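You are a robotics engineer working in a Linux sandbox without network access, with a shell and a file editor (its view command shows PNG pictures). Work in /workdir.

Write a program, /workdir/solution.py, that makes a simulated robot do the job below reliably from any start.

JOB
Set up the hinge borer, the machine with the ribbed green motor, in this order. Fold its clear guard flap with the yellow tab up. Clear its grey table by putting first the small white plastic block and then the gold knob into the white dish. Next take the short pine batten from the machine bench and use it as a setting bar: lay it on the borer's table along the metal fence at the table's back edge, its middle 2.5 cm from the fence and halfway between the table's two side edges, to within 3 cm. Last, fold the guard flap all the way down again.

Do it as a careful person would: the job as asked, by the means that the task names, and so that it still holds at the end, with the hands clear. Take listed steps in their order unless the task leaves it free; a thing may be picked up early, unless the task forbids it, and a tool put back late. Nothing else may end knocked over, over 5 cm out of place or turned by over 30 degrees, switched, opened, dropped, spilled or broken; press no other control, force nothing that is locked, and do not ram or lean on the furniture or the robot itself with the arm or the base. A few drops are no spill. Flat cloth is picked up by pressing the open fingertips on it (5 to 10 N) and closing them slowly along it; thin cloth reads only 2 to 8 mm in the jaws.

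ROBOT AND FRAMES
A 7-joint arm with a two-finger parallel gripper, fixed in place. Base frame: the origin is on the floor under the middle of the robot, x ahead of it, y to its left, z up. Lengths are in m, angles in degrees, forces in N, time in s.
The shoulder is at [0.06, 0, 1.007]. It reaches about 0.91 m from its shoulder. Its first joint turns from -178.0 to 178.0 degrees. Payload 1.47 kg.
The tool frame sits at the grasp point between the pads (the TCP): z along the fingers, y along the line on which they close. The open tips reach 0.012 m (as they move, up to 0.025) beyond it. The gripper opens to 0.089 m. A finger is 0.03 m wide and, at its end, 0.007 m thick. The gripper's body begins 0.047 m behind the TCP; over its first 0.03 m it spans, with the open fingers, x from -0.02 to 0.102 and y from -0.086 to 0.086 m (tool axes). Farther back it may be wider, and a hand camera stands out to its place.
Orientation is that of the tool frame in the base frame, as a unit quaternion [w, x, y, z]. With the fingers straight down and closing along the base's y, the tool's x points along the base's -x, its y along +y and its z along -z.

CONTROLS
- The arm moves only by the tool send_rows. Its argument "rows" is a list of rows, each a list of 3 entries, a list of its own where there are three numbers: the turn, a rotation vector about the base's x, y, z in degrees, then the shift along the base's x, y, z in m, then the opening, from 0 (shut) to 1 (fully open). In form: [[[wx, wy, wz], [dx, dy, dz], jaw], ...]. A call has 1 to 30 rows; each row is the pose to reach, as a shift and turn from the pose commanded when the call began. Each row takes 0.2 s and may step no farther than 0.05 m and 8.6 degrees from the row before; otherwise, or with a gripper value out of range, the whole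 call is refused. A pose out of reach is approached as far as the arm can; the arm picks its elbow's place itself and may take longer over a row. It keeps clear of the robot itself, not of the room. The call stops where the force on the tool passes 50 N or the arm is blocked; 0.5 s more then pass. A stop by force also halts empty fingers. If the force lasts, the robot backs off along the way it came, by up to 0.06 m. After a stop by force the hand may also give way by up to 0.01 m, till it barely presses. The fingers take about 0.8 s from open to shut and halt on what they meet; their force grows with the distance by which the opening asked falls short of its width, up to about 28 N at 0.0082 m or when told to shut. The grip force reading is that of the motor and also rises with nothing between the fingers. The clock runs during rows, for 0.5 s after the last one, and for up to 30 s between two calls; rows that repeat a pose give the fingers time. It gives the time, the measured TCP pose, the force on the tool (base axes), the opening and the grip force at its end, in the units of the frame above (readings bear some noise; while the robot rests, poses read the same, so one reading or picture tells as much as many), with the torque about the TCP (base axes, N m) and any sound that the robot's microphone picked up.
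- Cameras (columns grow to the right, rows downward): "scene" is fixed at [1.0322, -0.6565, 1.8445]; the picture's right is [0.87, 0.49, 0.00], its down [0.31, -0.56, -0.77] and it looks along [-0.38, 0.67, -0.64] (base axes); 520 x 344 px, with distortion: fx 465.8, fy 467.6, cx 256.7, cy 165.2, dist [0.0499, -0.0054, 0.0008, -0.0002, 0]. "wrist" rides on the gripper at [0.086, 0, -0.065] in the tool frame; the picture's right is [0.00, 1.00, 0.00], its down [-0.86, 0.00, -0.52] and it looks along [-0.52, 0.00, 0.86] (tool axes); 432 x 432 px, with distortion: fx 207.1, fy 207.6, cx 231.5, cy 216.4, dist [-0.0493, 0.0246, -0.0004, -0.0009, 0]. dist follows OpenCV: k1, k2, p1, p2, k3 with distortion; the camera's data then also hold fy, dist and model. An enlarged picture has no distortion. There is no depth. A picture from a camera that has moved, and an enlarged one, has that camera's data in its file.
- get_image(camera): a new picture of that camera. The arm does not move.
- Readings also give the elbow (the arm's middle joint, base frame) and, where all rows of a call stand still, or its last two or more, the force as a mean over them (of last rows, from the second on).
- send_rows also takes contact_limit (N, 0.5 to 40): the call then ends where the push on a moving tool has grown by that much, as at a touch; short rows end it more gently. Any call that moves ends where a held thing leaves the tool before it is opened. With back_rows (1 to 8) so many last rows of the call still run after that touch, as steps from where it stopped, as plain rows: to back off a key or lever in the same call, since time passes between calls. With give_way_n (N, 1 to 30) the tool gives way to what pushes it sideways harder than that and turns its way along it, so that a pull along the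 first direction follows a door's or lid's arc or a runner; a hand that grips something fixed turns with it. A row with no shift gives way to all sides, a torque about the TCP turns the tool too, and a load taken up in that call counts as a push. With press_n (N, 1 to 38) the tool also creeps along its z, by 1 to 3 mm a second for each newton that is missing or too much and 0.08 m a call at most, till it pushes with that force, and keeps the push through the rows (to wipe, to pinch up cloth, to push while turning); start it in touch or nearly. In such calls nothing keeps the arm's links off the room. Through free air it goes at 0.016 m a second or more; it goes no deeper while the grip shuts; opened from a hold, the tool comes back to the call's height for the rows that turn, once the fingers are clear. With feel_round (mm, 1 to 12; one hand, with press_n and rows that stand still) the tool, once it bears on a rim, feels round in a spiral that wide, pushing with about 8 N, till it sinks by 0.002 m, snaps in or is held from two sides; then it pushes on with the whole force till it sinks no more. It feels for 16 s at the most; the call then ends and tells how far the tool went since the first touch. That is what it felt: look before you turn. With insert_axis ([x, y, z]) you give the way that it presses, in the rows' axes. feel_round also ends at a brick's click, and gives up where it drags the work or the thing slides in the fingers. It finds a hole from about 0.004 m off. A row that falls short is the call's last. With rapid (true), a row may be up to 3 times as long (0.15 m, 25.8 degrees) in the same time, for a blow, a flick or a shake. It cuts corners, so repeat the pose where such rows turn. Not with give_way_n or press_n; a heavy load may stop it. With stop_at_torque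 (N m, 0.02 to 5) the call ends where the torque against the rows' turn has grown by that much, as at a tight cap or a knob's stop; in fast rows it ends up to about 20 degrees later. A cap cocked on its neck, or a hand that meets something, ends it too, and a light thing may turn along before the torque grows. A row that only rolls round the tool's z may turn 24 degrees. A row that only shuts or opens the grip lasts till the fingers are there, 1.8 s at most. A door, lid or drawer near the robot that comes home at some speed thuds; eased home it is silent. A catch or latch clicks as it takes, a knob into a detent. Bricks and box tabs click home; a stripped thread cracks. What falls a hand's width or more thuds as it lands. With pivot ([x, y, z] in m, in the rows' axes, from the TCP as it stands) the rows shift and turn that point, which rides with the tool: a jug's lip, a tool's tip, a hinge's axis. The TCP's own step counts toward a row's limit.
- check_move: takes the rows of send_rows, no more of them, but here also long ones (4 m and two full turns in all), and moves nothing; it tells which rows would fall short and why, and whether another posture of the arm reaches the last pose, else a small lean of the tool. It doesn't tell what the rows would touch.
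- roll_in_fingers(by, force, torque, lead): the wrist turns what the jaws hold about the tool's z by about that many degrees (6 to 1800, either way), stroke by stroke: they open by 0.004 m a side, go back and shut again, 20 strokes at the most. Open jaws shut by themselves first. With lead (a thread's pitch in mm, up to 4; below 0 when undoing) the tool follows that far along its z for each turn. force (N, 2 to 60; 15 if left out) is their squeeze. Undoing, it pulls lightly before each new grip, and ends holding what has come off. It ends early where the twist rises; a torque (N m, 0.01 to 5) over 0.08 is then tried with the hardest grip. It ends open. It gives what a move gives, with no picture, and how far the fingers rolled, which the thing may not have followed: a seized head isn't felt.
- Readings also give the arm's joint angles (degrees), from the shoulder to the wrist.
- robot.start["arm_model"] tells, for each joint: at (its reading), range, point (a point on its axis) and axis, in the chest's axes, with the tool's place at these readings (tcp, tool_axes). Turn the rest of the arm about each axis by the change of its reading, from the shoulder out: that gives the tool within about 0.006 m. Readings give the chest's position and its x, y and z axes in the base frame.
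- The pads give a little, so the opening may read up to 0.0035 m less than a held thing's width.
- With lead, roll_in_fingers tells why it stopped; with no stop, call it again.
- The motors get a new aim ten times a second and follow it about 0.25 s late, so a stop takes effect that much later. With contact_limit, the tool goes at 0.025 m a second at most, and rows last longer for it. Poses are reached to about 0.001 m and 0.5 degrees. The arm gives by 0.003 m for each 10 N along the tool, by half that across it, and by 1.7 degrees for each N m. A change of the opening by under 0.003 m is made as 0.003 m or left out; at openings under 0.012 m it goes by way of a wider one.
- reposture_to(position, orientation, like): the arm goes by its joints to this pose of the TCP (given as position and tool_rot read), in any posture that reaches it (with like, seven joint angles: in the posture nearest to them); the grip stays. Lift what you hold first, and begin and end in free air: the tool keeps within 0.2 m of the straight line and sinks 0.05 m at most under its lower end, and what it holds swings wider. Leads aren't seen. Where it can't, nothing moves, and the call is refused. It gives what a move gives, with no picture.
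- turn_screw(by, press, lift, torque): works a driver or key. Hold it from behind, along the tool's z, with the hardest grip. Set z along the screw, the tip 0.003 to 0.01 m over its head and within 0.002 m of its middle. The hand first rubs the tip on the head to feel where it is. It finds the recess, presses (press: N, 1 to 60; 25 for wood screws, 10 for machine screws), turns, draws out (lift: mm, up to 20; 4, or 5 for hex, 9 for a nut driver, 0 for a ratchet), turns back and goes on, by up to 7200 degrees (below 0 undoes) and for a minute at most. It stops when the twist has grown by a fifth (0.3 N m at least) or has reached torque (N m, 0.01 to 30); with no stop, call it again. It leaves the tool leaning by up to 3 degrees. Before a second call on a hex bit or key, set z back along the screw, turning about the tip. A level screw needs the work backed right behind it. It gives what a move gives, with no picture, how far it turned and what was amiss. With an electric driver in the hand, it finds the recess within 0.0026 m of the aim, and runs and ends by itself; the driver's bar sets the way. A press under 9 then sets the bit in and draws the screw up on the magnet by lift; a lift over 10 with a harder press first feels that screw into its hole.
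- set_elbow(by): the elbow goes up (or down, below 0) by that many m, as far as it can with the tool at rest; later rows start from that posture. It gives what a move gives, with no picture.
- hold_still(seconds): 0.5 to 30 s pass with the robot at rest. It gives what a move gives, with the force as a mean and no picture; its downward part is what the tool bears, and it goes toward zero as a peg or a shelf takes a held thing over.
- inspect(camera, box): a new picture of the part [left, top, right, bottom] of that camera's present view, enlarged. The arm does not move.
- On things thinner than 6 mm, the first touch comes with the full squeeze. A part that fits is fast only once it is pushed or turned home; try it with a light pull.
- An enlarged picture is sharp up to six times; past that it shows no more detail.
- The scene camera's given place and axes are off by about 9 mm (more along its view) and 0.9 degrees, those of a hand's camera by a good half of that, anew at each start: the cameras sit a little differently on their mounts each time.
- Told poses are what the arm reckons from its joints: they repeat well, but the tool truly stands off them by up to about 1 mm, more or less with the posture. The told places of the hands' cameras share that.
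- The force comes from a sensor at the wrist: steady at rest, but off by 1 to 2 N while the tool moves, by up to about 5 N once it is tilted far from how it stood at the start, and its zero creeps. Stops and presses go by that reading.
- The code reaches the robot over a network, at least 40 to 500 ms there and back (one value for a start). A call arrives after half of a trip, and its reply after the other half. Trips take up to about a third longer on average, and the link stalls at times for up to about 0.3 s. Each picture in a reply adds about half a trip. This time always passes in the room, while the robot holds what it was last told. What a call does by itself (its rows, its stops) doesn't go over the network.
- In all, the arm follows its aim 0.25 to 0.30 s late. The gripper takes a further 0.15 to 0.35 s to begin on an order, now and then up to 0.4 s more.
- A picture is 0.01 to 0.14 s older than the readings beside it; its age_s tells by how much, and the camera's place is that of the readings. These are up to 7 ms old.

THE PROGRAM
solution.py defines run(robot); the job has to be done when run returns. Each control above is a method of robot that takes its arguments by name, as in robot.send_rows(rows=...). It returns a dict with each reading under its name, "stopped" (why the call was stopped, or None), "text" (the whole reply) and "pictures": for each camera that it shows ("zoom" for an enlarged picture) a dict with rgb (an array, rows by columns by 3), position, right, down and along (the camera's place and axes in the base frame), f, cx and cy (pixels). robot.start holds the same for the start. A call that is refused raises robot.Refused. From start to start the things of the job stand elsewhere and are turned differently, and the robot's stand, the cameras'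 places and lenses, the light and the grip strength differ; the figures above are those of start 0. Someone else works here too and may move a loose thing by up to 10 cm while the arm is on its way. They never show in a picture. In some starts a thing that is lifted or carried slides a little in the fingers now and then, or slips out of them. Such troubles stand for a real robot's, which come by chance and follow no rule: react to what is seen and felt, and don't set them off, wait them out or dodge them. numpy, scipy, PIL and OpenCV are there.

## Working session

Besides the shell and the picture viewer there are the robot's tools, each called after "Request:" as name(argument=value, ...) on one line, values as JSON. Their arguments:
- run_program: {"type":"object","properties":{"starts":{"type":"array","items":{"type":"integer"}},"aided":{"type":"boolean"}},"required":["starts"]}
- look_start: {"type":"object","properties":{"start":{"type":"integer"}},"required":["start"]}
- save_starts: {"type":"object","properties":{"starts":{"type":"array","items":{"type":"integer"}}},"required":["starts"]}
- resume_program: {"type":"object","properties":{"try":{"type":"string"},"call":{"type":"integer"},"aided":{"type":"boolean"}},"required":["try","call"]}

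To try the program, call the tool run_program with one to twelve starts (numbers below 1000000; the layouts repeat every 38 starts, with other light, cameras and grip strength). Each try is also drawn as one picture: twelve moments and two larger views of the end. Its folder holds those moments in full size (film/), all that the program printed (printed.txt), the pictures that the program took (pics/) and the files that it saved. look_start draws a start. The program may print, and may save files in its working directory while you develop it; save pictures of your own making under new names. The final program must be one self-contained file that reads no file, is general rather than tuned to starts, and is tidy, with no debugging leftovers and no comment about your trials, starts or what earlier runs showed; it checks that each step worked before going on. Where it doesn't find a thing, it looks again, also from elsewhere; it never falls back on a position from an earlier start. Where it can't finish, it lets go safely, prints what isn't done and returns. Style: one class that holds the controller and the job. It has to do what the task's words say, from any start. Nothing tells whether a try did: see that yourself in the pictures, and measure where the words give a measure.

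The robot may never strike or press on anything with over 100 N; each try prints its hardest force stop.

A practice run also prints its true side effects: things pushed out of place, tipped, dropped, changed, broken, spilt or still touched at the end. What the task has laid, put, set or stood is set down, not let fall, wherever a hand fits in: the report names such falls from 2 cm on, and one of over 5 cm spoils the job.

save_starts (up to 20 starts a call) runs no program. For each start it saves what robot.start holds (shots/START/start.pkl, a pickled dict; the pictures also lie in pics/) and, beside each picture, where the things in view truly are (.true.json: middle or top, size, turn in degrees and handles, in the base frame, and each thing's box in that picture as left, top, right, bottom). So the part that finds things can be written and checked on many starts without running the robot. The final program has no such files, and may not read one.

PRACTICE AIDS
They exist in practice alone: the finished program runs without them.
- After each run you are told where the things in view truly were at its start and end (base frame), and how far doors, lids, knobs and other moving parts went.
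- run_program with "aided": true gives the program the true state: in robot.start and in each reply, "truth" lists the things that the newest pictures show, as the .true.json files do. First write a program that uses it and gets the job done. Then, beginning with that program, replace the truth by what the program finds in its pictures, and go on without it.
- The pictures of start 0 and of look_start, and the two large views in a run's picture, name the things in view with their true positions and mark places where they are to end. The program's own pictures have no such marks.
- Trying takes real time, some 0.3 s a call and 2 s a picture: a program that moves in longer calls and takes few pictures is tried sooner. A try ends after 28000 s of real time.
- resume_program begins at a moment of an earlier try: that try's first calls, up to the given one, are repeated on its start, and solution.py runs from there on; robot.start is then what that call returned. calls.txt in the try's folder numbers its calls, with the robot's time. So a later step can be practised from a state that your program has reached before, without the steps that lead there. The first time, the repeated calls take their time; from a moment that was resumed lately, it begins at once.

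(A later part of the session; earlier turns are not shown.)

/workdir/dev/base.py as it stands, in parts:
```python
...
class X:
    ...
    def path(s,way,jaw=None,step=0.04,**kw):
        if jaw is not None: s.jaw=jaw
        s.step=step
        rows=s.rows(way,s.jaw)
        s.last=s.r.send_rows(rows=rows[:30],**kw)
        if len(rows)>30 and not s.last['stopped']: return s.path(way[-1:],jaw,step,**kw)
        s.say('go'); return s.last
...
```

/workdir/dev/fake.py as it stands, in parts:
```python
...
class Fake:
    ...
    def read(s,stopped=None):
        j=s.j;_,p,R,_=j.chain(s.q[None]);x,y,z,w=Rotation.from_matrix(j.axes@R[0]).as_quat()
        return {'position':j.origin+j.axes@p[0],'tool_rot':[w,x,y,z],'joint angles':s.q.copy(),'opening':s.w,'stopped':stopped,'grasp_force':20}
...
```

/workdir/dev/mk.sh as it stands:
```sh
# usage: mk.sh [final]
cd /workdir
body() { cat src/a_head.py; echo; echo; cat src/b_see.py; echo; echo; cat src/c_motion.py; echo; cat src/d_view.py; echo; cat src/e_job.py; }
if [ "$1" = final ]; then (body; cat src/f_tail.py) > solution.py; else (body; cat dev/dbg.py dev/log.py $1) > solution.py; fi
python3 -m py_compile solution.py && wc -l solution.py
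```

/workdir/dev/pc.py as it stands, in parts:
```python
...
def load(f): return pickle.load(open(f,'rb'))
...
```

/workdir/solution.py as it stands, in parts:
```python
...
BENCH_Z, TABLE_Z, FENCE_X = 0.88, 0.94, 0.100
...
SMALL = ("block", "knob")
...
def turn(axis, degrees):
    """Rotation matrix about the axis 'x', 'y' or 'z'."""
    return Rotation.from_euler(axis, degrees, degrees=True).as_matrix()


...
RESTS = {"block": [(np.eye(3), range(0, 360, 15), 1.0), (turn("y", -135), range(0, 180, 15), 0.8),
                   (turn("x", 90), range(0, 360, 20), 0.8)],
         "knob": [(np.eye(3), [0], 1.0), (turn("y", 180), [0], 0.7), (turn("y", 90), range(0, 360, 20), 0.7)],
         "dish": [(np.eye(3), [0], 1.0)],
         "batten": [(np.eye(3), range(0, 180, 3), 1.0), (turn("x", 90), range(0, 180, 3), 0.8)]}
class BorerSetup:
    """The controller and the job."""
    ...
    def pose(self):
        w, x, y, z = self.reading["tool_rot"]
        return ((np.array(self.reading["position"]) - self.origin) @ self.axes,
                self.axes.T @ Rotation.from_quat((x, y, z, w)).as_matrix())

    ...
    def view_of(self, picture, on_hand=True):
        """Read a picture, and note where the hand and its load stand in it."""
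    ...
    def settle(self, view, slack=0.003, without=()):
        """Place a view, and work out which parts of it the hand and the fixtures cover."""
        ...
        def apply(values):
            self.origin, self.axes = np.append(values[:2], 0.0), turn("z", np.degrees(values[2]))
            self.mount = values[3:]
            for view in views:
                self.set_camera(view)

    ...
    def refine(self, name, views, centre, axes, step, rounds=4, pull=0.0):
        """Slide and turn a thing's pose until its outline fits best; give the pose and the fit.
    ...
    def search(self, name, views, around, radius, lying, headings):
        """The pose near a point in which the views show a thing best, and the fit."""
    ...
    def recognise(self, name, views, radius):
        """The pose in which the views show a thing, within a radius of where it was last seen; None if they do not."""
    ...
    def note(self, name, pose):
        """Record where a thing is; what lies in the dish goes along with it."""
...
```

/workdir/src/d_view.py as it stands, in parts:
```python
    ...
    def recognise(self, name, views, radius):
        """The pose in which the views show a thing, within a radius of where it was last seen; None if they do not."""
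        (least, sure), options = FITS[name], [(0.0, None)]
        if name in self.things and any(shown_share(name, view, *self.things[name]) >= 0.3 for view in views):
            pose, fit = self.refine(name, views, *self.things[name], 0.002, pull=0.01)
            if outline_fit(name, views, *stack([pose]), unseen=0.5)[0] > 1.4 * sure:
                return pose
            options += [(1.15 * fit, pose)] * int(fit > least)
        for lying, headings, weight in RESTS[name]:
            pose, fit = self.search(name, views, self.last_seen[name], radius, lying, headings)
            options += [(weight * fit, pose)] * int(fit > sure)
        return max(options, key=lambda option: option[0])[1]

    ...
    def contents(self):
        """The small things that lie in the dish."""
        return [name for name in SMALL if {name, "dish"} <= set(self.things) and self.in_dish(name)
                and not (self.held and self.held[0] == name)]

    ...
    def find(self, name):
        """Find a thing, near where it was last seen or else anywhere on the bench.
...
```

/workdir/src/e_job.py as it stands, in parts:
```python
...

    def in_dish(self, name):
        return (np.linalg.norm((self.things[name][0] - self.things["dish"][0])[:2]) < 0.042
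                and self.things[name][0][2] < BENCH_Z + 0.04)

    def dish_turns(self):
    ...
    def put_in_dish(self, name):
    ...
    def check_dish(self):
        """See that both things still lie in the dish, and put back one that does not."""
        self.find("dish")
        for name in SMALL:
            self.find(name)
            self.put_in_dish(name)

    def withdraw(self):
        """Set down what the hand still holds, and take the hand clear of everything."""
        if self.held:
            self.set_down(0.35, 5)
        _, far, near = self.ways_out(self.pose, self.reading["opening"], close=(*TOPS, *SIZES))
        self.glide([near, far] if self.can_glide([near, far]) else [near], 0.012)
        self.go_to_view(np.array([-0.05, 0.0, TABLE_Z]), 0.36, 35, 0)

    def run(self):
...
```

View /tmp/w179.png

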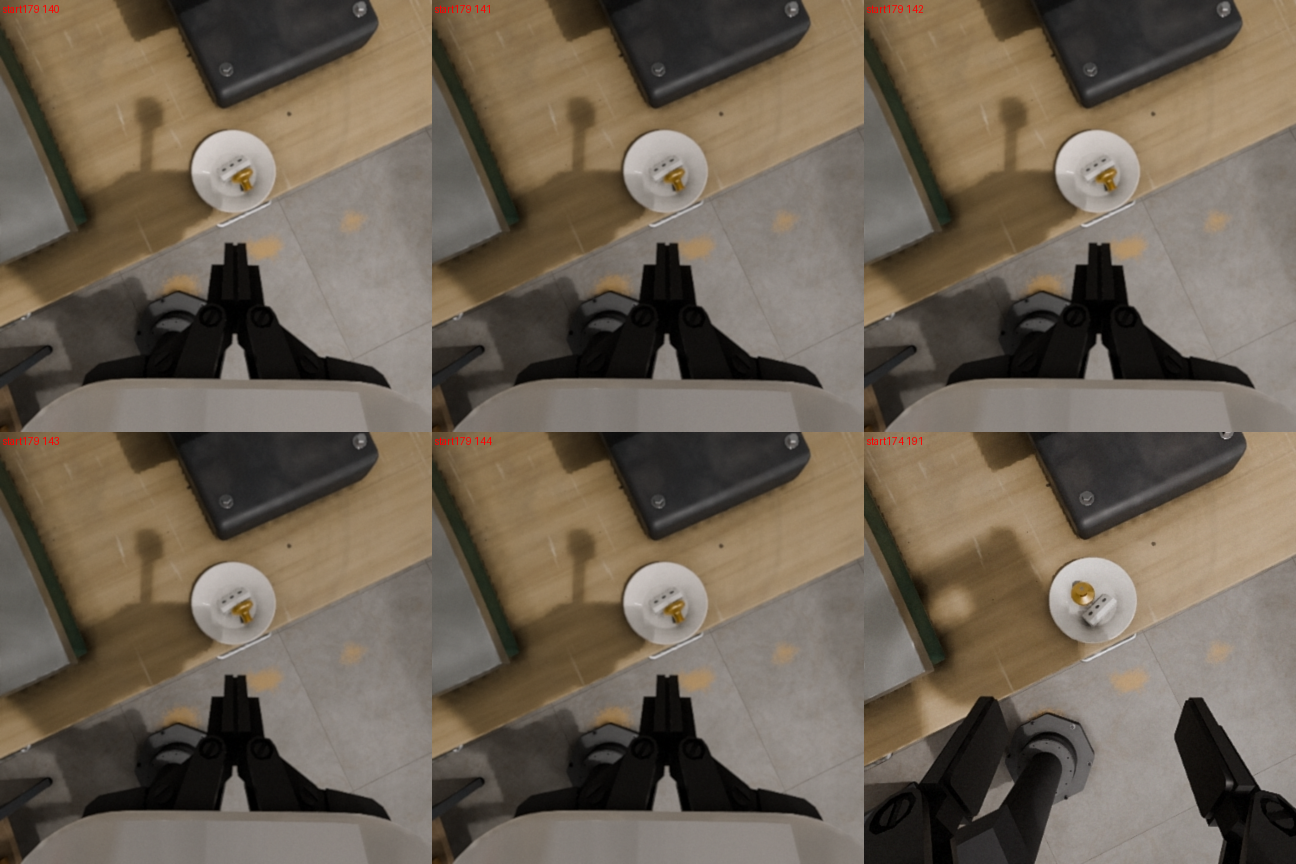

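```bash
cd /workdir && sed -n '/^def read_picture/,/^def project/p;/^def may_show/,/^def hole_support/p;/^def outline_fit/,/^class /p' solution.py | grep -v '^$' | cut -c1-130; sed -n '/    def view_of/,/    def locate_borer/p' solution.py | grep -v '^$'; ls runs/038_start179/pics/*png | xargs -n1 basename | tr '\n' ' '; cat runs/038_start179/pics/140_wrist.json | tr -d '\n ' | cut -c1-500
```

```text
def read_picture(picture):
    """A picture as a view without distortion, in the channels lightness, warmth and greenness."""
    lens = np.array([[picture["f"], 0, picture["cx"]], [0, picture.get("fy", picture["f"]), picture["cy"]], [0, 0, 1]])
    rgb = cv2.GaussianBlur(np.asarray(picture["rgb"], np.float32), (0, 0), 0.6)
    distortion = np.array(picture.get("dist", [0.0] * 5))
    maps = cv2.initUndistortRectifyMap(lens, distortion, None, lens, rgb.shape[1::-1], cv2.CV_32FC1)
    rgb = cv2.remap(rgb, *maps, cv2.INTER_CUBIC, borderMode=cv2.BORDER_REPLICATE)
    image = np.log(np.maximum(rgb, 0) + 12) @ np.float32([[1 / 3, 1, -0.5], [1 / 3, 0, 1], [1 / 3, -1, -0.5]])
    tints, white = image[::4, ::4, 1:][rgb[::4, ::4].mean(2) > 60], np.zeros(2)
    for radius in (0.25, 0.15, 0.1, 0.1):
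        near = np.linalg.norm(tints - white, axis=1) < radius
        white = np.median(tints[near], axis=0) if near.any() else white
    image[..., 1:] -= white
    axes = Rotation.from_matrix(np.transpose([picture["right"], picture["down"], picture["along"]])).as_matrix()
    return SimpleNamespace(image=image, focal=lens.diagonal()[:2], middle=lens[:2, 2], size=np.array(rgb.shape[1::-1]),
                           told=(np.array(picture["position"]), axes))
def project(view, points):
def may_show(name, view, places):
    """A quick test of where a thing's middle could be: its tint is there, and the block has sharp edges round it."""
    colours = ring_colours(view, places, 0.007)
    suited = in_sight(view, *project(view, places)) & ((colour_fit(colours, LOOKS[name][0]) > 0).mean(1) > 0.4)
    if name != "block":
        return suited
    return suited & (np.ptp(np.hstack([colours, ring_colours(view, places, 0.018)])[..., 0], axis=1) > 0.12)
def outline_support(name, views, places, axes, blur, stride):
    """How well the views show a thing's outline at each pose: summed support and sample count, side by side."""
    edges, (kind, contrast, faint, softness) = OUTLINES[name][::stride], LOOKS[name]
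    outward = edges[:, 1] + edges[:, 2]
    extent = np.tile(np.ptp(edges[:, 0, :2], axis=0), 2)
    sides = np.argmax(np.hstack([outward[:, :2], -outward[:, :2]]) * extent ** 2, 1)
    sums, counts = np.zeros((2, 4 * len(places)))
    for view in views:
        pose, sample, _, pixels, depths, normals = contour(view, edges, places, axes, contrast is None)
        normals *= np.maximum(1.0, max(blur, softness) * view.focal[0] / depths)[:, None]
        colours = colours_at(view, pixels[:, None] + np.array([[-3], [-1], [1], [3]]) * normals[:, None])
        jumps = colours[:, :-1] - colours[:, 1:]
        jumps = np.linalg.norm(jumps, axis=2) if contrast is None else np.maximum(jumps @ contrast, 0.0)
        beside = (jumps[:, 0] + jumps[:, 2]) * (0.2 if blur else 0.5)
        sharp = np.maximum(jumps[:, 1] - beside, 0.0) / (jumps[:, 1] + faint)
        cells = 4 * pose + sides[sample]
        sums += np.bincount(cells, sharp * (colour_fit(colours[:, 1], kind) + 1) / 2, len(sums))
        counts += np.bincount(cells, minlength=len(sums))
    return sums.reshape(-1, 4), counts.reshape(-1, 4)
def hole_support(views, places, axes, blur):
def outline_fit(name, views, places, axes, blur=0.0, stride=1, unseen=0.133):
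    """From 0 up: how well all four sides of a thing, the block's holes and the knob's gold show at each pose.
    A side that is out of sight counts as `unseen`. The pale block gains by each further view that has it in sight.
    """
    sums, counts = outline_support(name, views, places, axes, blur, stride)
    fit = np.exp(np.log((sums + 1.5 * unseen) / (counts + 1.5)).mean(1))
    if name == "block":
        witnesses = np.sum([in_sight(view, *project(view, places)) for view in views], axis=0)
        return fit * (1 + 1.5 * hole_support(views, places, axes, blur)) * np.interp(witnesses, (1, 4), (1.0, 1.24))
    return fit * (1 + patch_support(views, places)) if name == "knob" else fit
# ---- What is looked for ----
# Where the hand camera surveys the bench from: (target, side, rolls).
OUTLOOKS = [((-0.02, -0.40, 0.89), 0, (180,)), ((-0.02, -0.05, TABLE_Z), 0, (180,)),
            ((0.0, 0.10, TABLE_Z), -20, (0,)), ((0.0, -0.15, TABLE_Z), 20, (0,))]
# Where each thing is looked for first: (middle, radius).
HAUNTS = {"dish": ((0.0, -0.25, BENCH_Z), 0.65), "batten": ((0.0, -0.25, BENCH_Z), 0.65),
          "block": ((0.0, 0.0, TABLE_Z), 0.29), "knob": ((0.0, 0.0, TABLE_Z), 0.29)}
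# Points by which the borer is first told from its surroundings: (colour, weight, points).
LANDMARKS = [("grey", 1.0, list(product(np.linspace(-0.165, 0.07, 5), np.linspace(-0.275, 0.275, 8), [TABLE_Z]))),
             ("pine", 1.0, list(product([-0.245], np.linspace(-0.8, 0.4, 13), [BENCH_Z]))),
             ("pine", 1.0, list(product([-0.192], np.linspace(-0.28, 0.28, 8), [TABLE_Z]))),
             ("pine", 1.0, list(product(np.linspace(-0.15, 0.09, 5), (-0.305, 0.305), [TABLE_Z]))),
             ("pine", 1.0, list(product(np.linspace(-0.15, 0.2, 6), (-0.36, -0.42), [BENCH_Z]))),
             ("grey", 0.7, list(product((-0.275, -0.33), np.linspace(-0.8, 0.4, 10), [BENCH_Z]))),
             ("grey", 0.7, list(product((-0.04, 0.03), (-0.55, -0.65, -0.75), [1.047]))),
             ("green", 1.5, list(product((0.05, 0.11), (-0.03, 0.03), (1.23, 1.28, 1.33))))]
# Sharp edges by which the borer's place and the hand camera's mounting are then measured.
BORER_EDGES = np.vstack([edges_of(corners(box(bounds)), spacing) for bounds, spacing in (
    (FIXTURES["table"], 0.012), (FIXTURES["fence"], 0.02), (FIXTURES["stop"], 0.01), (TAB_FRONT, 0.01))])
TABLE_EDGES = np.array([edge for edge in edges_of(corners(box(FIXTURES["table"])), 0.012)
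                        if edge[0, 0] < FENCE_X - 0.001])
OUTLINES = {
    "block": edges_of(BODIES["block"], 0.005),
    "knob": edges_of(lathe(((0.0148, -0.0095), (0.0148, -0.0065), (0.0075, 0.0125)), 32), 0.008),
    "dish": edges_of(lathe(((0.032, -0.012), (0.056, 0.0105)), 32), 0.03),
    "batten": edges_of(BODIES["batten"], 0.011),
    "guard": edges_of(corners(box(FLAP)) - HINGE, 0.004)}
HOLES = np.array([(-0.003, y, 0.003) for y in (-0.012, 0.0, 0.012)])
SLANT = unit(UP - AHEAD)
# Ranges of warmth and greenness.
TINTS = {"pine": ((0.13, 1.3), (-0.2, 0.3)), "grey": ((-0.4, 0.13), (-0.2, 0.11)), "green": ((-0.9, 0.05), (0.10, 0.9)),
         "white": ((-0.4, 0.25), (-0.2, 0.12)), "gold": ((0.45, 4.0), (-0.05, 2.0))}
# A thing's tint, the channels in which it stands out (None: in any way), what counts as a faint edge,
# and half the width of its edges.
LOOKS = {"block": ("white", None, 0.04, 0.001), "knob": ("gold", (0, 1, 0), 0.15, 0.002),
         "dish": ("white", (0.3, -1, 0), 0.06, 0.002), "batten": ("pine", None, 0.06, 0.0012),
         "guard": ("gold", (0, 1, 0), 0.15, 0.0015)}
# The least fit that confirms a thing where it is expected, and the least that finds it elsewhere.
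FITS = {"block": (0.2, 0.42), "knob": (0.16, 0.37), "dish": (0.25, 0.35), "batten": (0.17, 0.26)}
# The ways in which a thing can lie: its axes, the headings to try, and the weight of a fit in that way.
RESTS = {"block": [(np.eye(3), range(0, 360, 15), 1.0), (turn("y", -135), range(0, 180, 15), 0.8),
                   (turn("x", 90), range(0, 360, 20), 0.8)],
         "knob": [(np.eye(3), [0], 1.0), (turn("y", 180), [0], 0.7), (turn("y", 90), range(0, 360, 20), 0.7)],
         "dish": [(np.eye(3), [0], 1.0)],
         "batten": [(np.eye(3), range(0, 180, 3), 1.0), (turn("x", 90), range(0, 180, 3), 0.8)]}
class BorerSetup:
    def view_of(self, picture, on_hand=True):
        """Read a picture, and note where the hand and its load stand in it."""
        view = read_picture(picture)
        view.on_hand = on_hand
        shapes = hand_boxes(self.reading["opening"])
        if self.held:
            shapes.append((*self.held[1:], np.array(SIZES[self.held[0]]) / 2))
        (place, tool), (centres, turns, halves) = self.pose, stack(shapes)
        view.hand = (self.origin + (place + centres @ tool.T) @ self.axes.T, self.axes @ tool @ turns, halves + 0.002)
        return view
    def set_camera(self, view):
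        """Put a view's camera into the borer's frame."""
        (place, axes), error = view.told, self.mount * view.on_hand
        view.eye = (place + axes @ error[3:] - self.origin) @ self.axes
        view.axes = self.axes.T @ axes @ Rotation.from_rotvec(error[:3]).as_matrix()
    def settle(self, view, slack=0.003, without=()):
        """Place a view, and work out which parts of it the hand and the fixtures cover."""
        self.set_camera(view)
        centres, turns, halves = view.hand
        hand = depth_map(view, zip((centres - self.origin) @ self.axes, self.axes.T @ turns, halves)) < 5
        see_through = ("bench", "columns", "drill quill", "feed lever", "wall", "side wall")
        solids = self.obstacles((*SIZES, *see_through, *without))
        table = depth_map(view, [solids.pop("table")] if "table" in solids else []) + 0.02
        view.depths = np.minimum(cv2.erode(depth_map(view, solids.values()), np.ones((3, 3))), table) + slack
        view.depths[cv2.dilate(np.uint8(hand), np.ones((5, 5))) > 0] = 0.0
        return view
    def snap(self):
        return self.settle(self.view_of(self.robot.get_image(camera="wrist")["pictures"]["wrist"]))
    def locate_borer(self, views):
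000_scene.png 000_wrist.png 003_wrist.png 006_wrist.png 011_wrist.png 014_wrist.png 026_wrist.png 032_wrist.png 035_wrist.png 041_wrist.png 054_wrist.png 061_wrist.png 063_wrist.png 071_wrist.png 083_wrist.png 088_wrist.png 090_wrist.png 100_wrist.png 108_wrist.png 110_wrist.png 117_wrist.png 122_wrist.png 123_wrist.png 129_wrist.png 130_wrist.png 132_wrist.png 133_wrist.png 134_wrist.png 135_wrist.png 136_wrist.png 138_wrist.png 139_wrist.png 140_wrist.png 141_wrist.png 142_wrist.png 143_wrist.png 144_wrist.png {"position":[0.419,-0.5085,1.1626],"right":[-0.436,-0.8999,-0.0023],"down":[-0.8988,0.4357,-0.0486],"along":[0.0448,-0.0191,-0.9988],"f":207.1,"cx":231.5,"cy":216.4,"fy":207.6,"dist":[-0.0493,0.0246,-0.0004,-0.0009,0],"model":"radial","age_s":0.044}
```

```bash
cd /workdir && cat > dev/t18.py <<'E'
import sys, json, pickle, glob, numpy as np
sys.path.insert(0,'/workdir')
from PIL import Image
from scipy.spatial.transform import Rotation
import solution as S
np.set_printoptions(precision=3, suppress=True)
start=pickle.load(open(sorted(glob.glob('/workdir/shots/*/start.pkl'))[0],'rb'))
class R: pass
def job(origin):
    r=R(); r.start=start; j=S.BorerSetup(r); j.origin=np.array(origin); j.guard=100; return j
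def view(j,run,n,opening=0.001):
    p=json.load(open(f'/workdir/runs/{run}/pics/{n}_wrist.json')); p['rgb']=np.asarray(Image.open(f'/workdir/runs/{run}/pics/{n}_wrist.png').convert('RGB'))
    C=np.array([p['right'],p['down'],p['along']]).T; T=np.array([[0,1,0],[-0.857,0,-0.515],[-0.515,0,0.857]]).T
    Rt=Rotation.from_matrix(C@T.T); pos=np.array(p['position'])-Rt.apply(S.CAMERA_PLACE); x,y,z,w=Rt.as_quat()
    j.reading=dict(start,position=pos,tool_rot=[w,x,y,z],opening=opening)
    return j.settle(j.view_of(p))
if __name__=='__main__':
    j=job([0.668,-0.05,0]); run='038_start179'
    true={'dish':(np.array([0.483,-0.54,0.892])-j.origin,np.eye(3)),'block':(np.array([0.488,-0.542,0.898])-j.origin,S.turn('z',-174)),'knob':(np.array([0.464,-0.548,0.901])-j.origin,np.eye(3))}
    for n in ('054','083','129','130','132','140'):
        j.things=dict(true); j.last_seen={k:v[0] for k,v in true.items()}
        v=view(j,run,n); j.note('dish', j.recognise('dish',[v],0.13))
        print(n,'dish',j.things['dish'][0],'true block',true['block'][0])
        p,f=j.refine('block',[v],*true['block'],0.002,pull=0.01); print('   refine',p[0],round(f,2))
        for lying,h,w in S.RESTS['block']:
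            p,f=j.search('block',[v],true['block'][0],0.13,lying,h)
            if p: print('   search',p[0],round(f,2),round(w*f,2),'r',round(np.linalg.norm((p[0]-j.things['dish'][0])[:2]),3))
E
python3 dev/t18.py
```

```text
054 dish [-0.185 -0.49   0.892] true block [-0.18  -0.492  0.898]
   refine [-0.178 -0.489  0.898] 0.22
   search [-0.191 -0.491  0.898] 0.74 0.74 r 0.006
   search [-0.197 -0.491  0.892] 0.5 0.4 r 0.012
   search [-0.238 -0.409  0.901] 0.51 0.4 r 0.097
083 dish [-0.183 -0.495  0.892] true block [-0.18  -0.492  0.898]
   refine [-0.177 -0.494  0.898] 0.7
   search [-0.177 -0.494  0.898] 0.72 0.72 r 0.005
   search [-0.181 -0.496  0.892] 0.28 0.22 r 0.002
   search [-0.178 -0.478  0.909] 0.41 0.33 r 0.017
129 dish [-0.185 -0.491  0.892] true block [-0.18  -0.492  0.898]
   refine [-0.181 -0.493  0.898] 0.38
   search [-0.181 -0.493  0.898] 0.39 0.39 r 0.005
   search [-0.191 -0.458  0.898] 0.22 0.18 r 0.033
   search [-0.235 -0.458  0.901] 0.48 0.38 r 0.059
130 dish [-0.185 -0.491  0.892] true block [-0.18  -0.492  0.898]
   refine [-0.181 -0.493  0.898] 0.4
   search [-0.181 -0.492  0.898] 0.41 0.41 r 0.005
   search [-0.19  -0.458  0.898] 0.22 0.18 r 0.033
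   search [-0.235 -0.459  0.901] 0.48 0.38 r 0.058
132 dish [-0.185 -0.491  0.892] true block [-0.18  -0.492  0.898]
   refine [-0.18  -0.492  0.898] 0.37
   search [-0.181 -0.493  0.898] 0.38 0.38 r 0.005
   search [-0.191 -0.459  0.898] 0.2 0.16 r 0.032
   search [-0.235 -0.458  0.901] 0.49 0.4 r 0.06
140 dish [-0.185 -0.491  0.892] true block [-0.18  -0.492  0.898]
   refine [-0.181 -0.492  0.898] 0.35
   search [-0.181 -0.493  0.898] 0.36 0.36 r 0.005
   search [-0.182 -0.492  0.892] 0.19 0.15 r 0.004
   search [-0.235 -0.458  0.901] 0.49 0.39 r 0.06
```

```bash
cd /workdir && cat > dev/t19.py <<'E'
import sys, os, re
os.environ['OMP_NUM_THREADS']='1'; os.environ['OPENBLAS_NUM_THREADS']='1'
sys.path.insert(0,'/workdir/dev')
from t18 import *
from multiprocessing import Pool
lay={}
for d in glob.glob('/workdir/shots/*'):
    if not os.path.basename(d).isdigit(): continue
    t=lay.setdefault(int(os.path.basename(d))%38,{})
    for f in glob.glob(d+'/**/*.true.json',recursive=True):
        x=json.load(open(f)); x=x if isinstance(x,list) else x.get('things',x)
        for k in x: t[k['name']]=k
def setup(run):
    t=lay[int(run.split('start')[1])%38]; tb=t['hinge borer table']
    j=job([*tb['top'][:2],0]); j.axes=S.turn('z',tb['yaw']+90)
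    P=np.array(t['trinket dish']['centre']); names=[]
    for f in sorted(glob.glob(f'/workdir/runs/{run}/pics/*_wrist.json')):
        p=json.load(open(f)); v=P-np.array(p['position']); z=v@np.array(p['along'])
        if z<0.1: continue
        u=p['cx']+p['f']*(v@np.array(p['right']))/z; w=p['cy']+p['f']*(v@np.array(p['down']))/z
        if 50<u<380 and 50<w<250 and np.linalg.norm(v)<0.36 and -v[2]/np.linalg.norm(v)>0.8: names.append(os.path.basename(f)[:3])
    return j,(P-j.origin)@j.axes,names
def one(run):
    try: j,D,names=setup(run)
    except KeyError: return None
    if not names: return None
    v=view(j,run,names[-1]); j.last_seen={'dish':D}; p=j.recognise('dish',[v],0.13)
    if p is None: return None
    j.things={'dish':p}; D=p[0]; h=j.heights_at; out=[]
    for lo,hi in ((0,0.036),(0.058,1),(0.066,1),(0.072,1)):
        def hh(name,spots):
            a,b=h(name,spots); r=np.linalg.norm(spots[:,:2]-D[:2],axis=1); return a,b&(r>=lo)&(r<hi)
        j.heights_at=hh
        fits=[(j.search('block',[v],D,0.13,l,hd)[1],w) for l,hd,w in S.RESTS['block']]
        out.append(max(f*w for f,w in fits))
    return run,out
if __name__=='__main__':
    runs=[os.path.basename(d) for k in ('023','024','028','029','037','038') for d in sorted(glob.glob(f'/workdir/runs/{k}_start*'))]
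    with Pool() as p: res=[r for r in p.map(one,runs) if r]
    A=np.array([r[1] for r in res]); print(len(res),'of',len(runs))
    for k,n in enumerate(('in dish','>58','>66','>72')): print(n,np.percentile(A[:,k],[0,5,25,50,75,95,100]))
    for r,o in sorted(res,key=lambda r:r[1][0]-r[1][1])[:8]: print(r,np.array(o))
E
time python3 dev/t19.py
```

```text
55 of 64
in dish [0.233 0.354 0.559 0.699 0.802 1.025 1.187]
>58 [0.13  0.174 0.254 0.282 0.321 0.388 0.509]
>66 [0.125 0.165 0.247 0.274 0.311 0.379 0.509]
>72 [0.125 0.165 0.245 0.273 0.309 0.374 0.509]
024_start140 [0.434 0.509 0.509 0.509]
024_start138 [0.233 0.282 0.282 0.282]
038_start179 [0.358 0.396 0.263 0.211]
038_start178 [0.343 0.345 0.345 0.345]
029_start176 [0.279 0.199 0.199 0.199]
037_start162 [0.535 0.384 0.384 0.384]
028_start152 [0.471 0.307 0.307 0.307]
038_start173 [0.548 0.372 0.289 0.253]
real	1m37.249s
user	3m4.455s
sys	0m2.817s
```

```bash
cd /workdir && cp -r src dev/src_bak_v3 && python3 - <<'E'
p='src/d_view.py'; s=open(p).read()
old='''        """The pose in which the views show a thing, within a radius of where it was last seen; None if they do not."""
'''
new='''        """The pose in which the views show a thing, within a radius of where it was last seen; None if they do not.

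        The dish's rim resembles the block, so it takes a clearer fit to believe that a thing has left the dish.
        """
'''
assert s.count(old)==1; s=s.replace(old,new)
old='''            options += [(weight * fit, pose)] * int(fit > sure)
'''
new='''            if pose and name in self.contents() and not self.is_in_dish(pose[0]):
                fit *= 0.75
            options += [(weight * fit, pose)] * int(fit > sure)
'''
assert s.count(old)==1; s=s.replace(old,new)
open(p,'w').write(s)
p='src/e_job.py'; s=open(p).read()
old='''    def in_dish(self, name):
        return (np.linalg.norm((self.things[name][0] - self.things["dish"][0])[:2]) < 0.042
                and self.things[name][0][2] < BENCH_Z + 0.04)
'''
new='''    def dish_holds(self, point):
        return np.linalg.norm((point - self.things["dish"][0])[:2]) < 0.042 and point[2] < BENCH_Z + 0.04

    def in_dish(self, name):
        return self.dish_holds(self.things[name][0])
'''
assert s.count(old)==1; s=s.replace(old,new)
old='''        """See that both things still lie in the dish, and put back one that does not."""
        self.find("dish")
        for name in SMALL:
            self.find(name)
            self.put_in_dish(name)
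'''
new='''        """See that both things still lie in the dish, and put back one that does not.

        What cannot be put right is reported; with the hand empty, the guard is still folded down after it.
        """
        try:
            self.find("dish")
            for name in SMALL:
                self.find(name)
                self.put_in_dish(name)
        except RuntimeError as trouble:
            if self.held:
                raise
            print(f"The dish may not hold both things: at the last look, {trouble}.")
'''
assert s.count(old)==1; s=s.replace(old,new)
open(p,'w').write(s)
E
sed -i 's/self.is_in_dish(/self.dish_holds(/' src/d_view.py && sh dev/mk.sh final && awk 'length>120' solution.py | wc -l
cat > dev/t20.py <<'E'
import sys; sys.path.insert(0,'/workdir/dev')
from t19 import *
def chk(run):
    j,D,names=setup(run); v=view(j,run,names[-1]); j.last_seen={'dish':D}; p=j.recognise('dish',[v],0.13); j.things={'dish':p}; D=p[0]
    out=[]
    for off in ((0.012,0),(-0.012,0),(0,0.012),(0,-0.012)):   # belief in the dish, at a wrong pose
        j.things['block']=(np.array([D[0]+off[0],D[1]+off[1],0.898]),S.turn('z',40)); j.last_seen['block']=j.things['block'][0]
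        q=j.recognise('block',[v],0.13); out.append('none' if q is None else 'in' if j.dish_holds(q[0]) else 'OUT')
    return run,out
if __name__=='__main__':
    with Pool() as p:
        for r in p.map(chk,['038_start179','024_start140','024_start138','038_start178','029_start176','037_start162','038_start173']): print(r)
    # a real block outside the dish, while it is believed inside: fits in steep views of the table
    fits=[]
    for run,n in (('037_start161','050'),('037_start161','060'),('037_start170','052')):
        j,D,_=setup(run); v=view(j,run,n,0.089)
        fits.append(round(max(j.search('block',[v],np.array([-0.05,-0.1,0.95]),0.2,l,h)[1] for l,h,w in S.RESTS['block']),2))
    print('real block outside the dish', fits)
E
python3 dev/t20.py
```

```text
1754 solution.py
0
('038_start179', ['none', 'none', 'none', 'none'])
('024_start140', ['none', 'none', 'none', 'in'])
('024_start138', ['none', 'none', 'none', 'none'])
('038_start178', ['none', 'none', 'none', 'none'])
('029_start176', ['none', 'none', 'none', 'none'])
('037_start162', ['in', 'in', 'in', 'in'])
('038_start173', ['in', 'in', 'in', 'in'])
real block outside the dish [np.float64(0.84), np.float64(0.91), np.float64(0.99)]
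```

```bash
cd /workdir && cp solution.py dev/final_v4.py && diff dev/final_v3.py solution.py | grep -c '^[<>]'
```

```text
31
```

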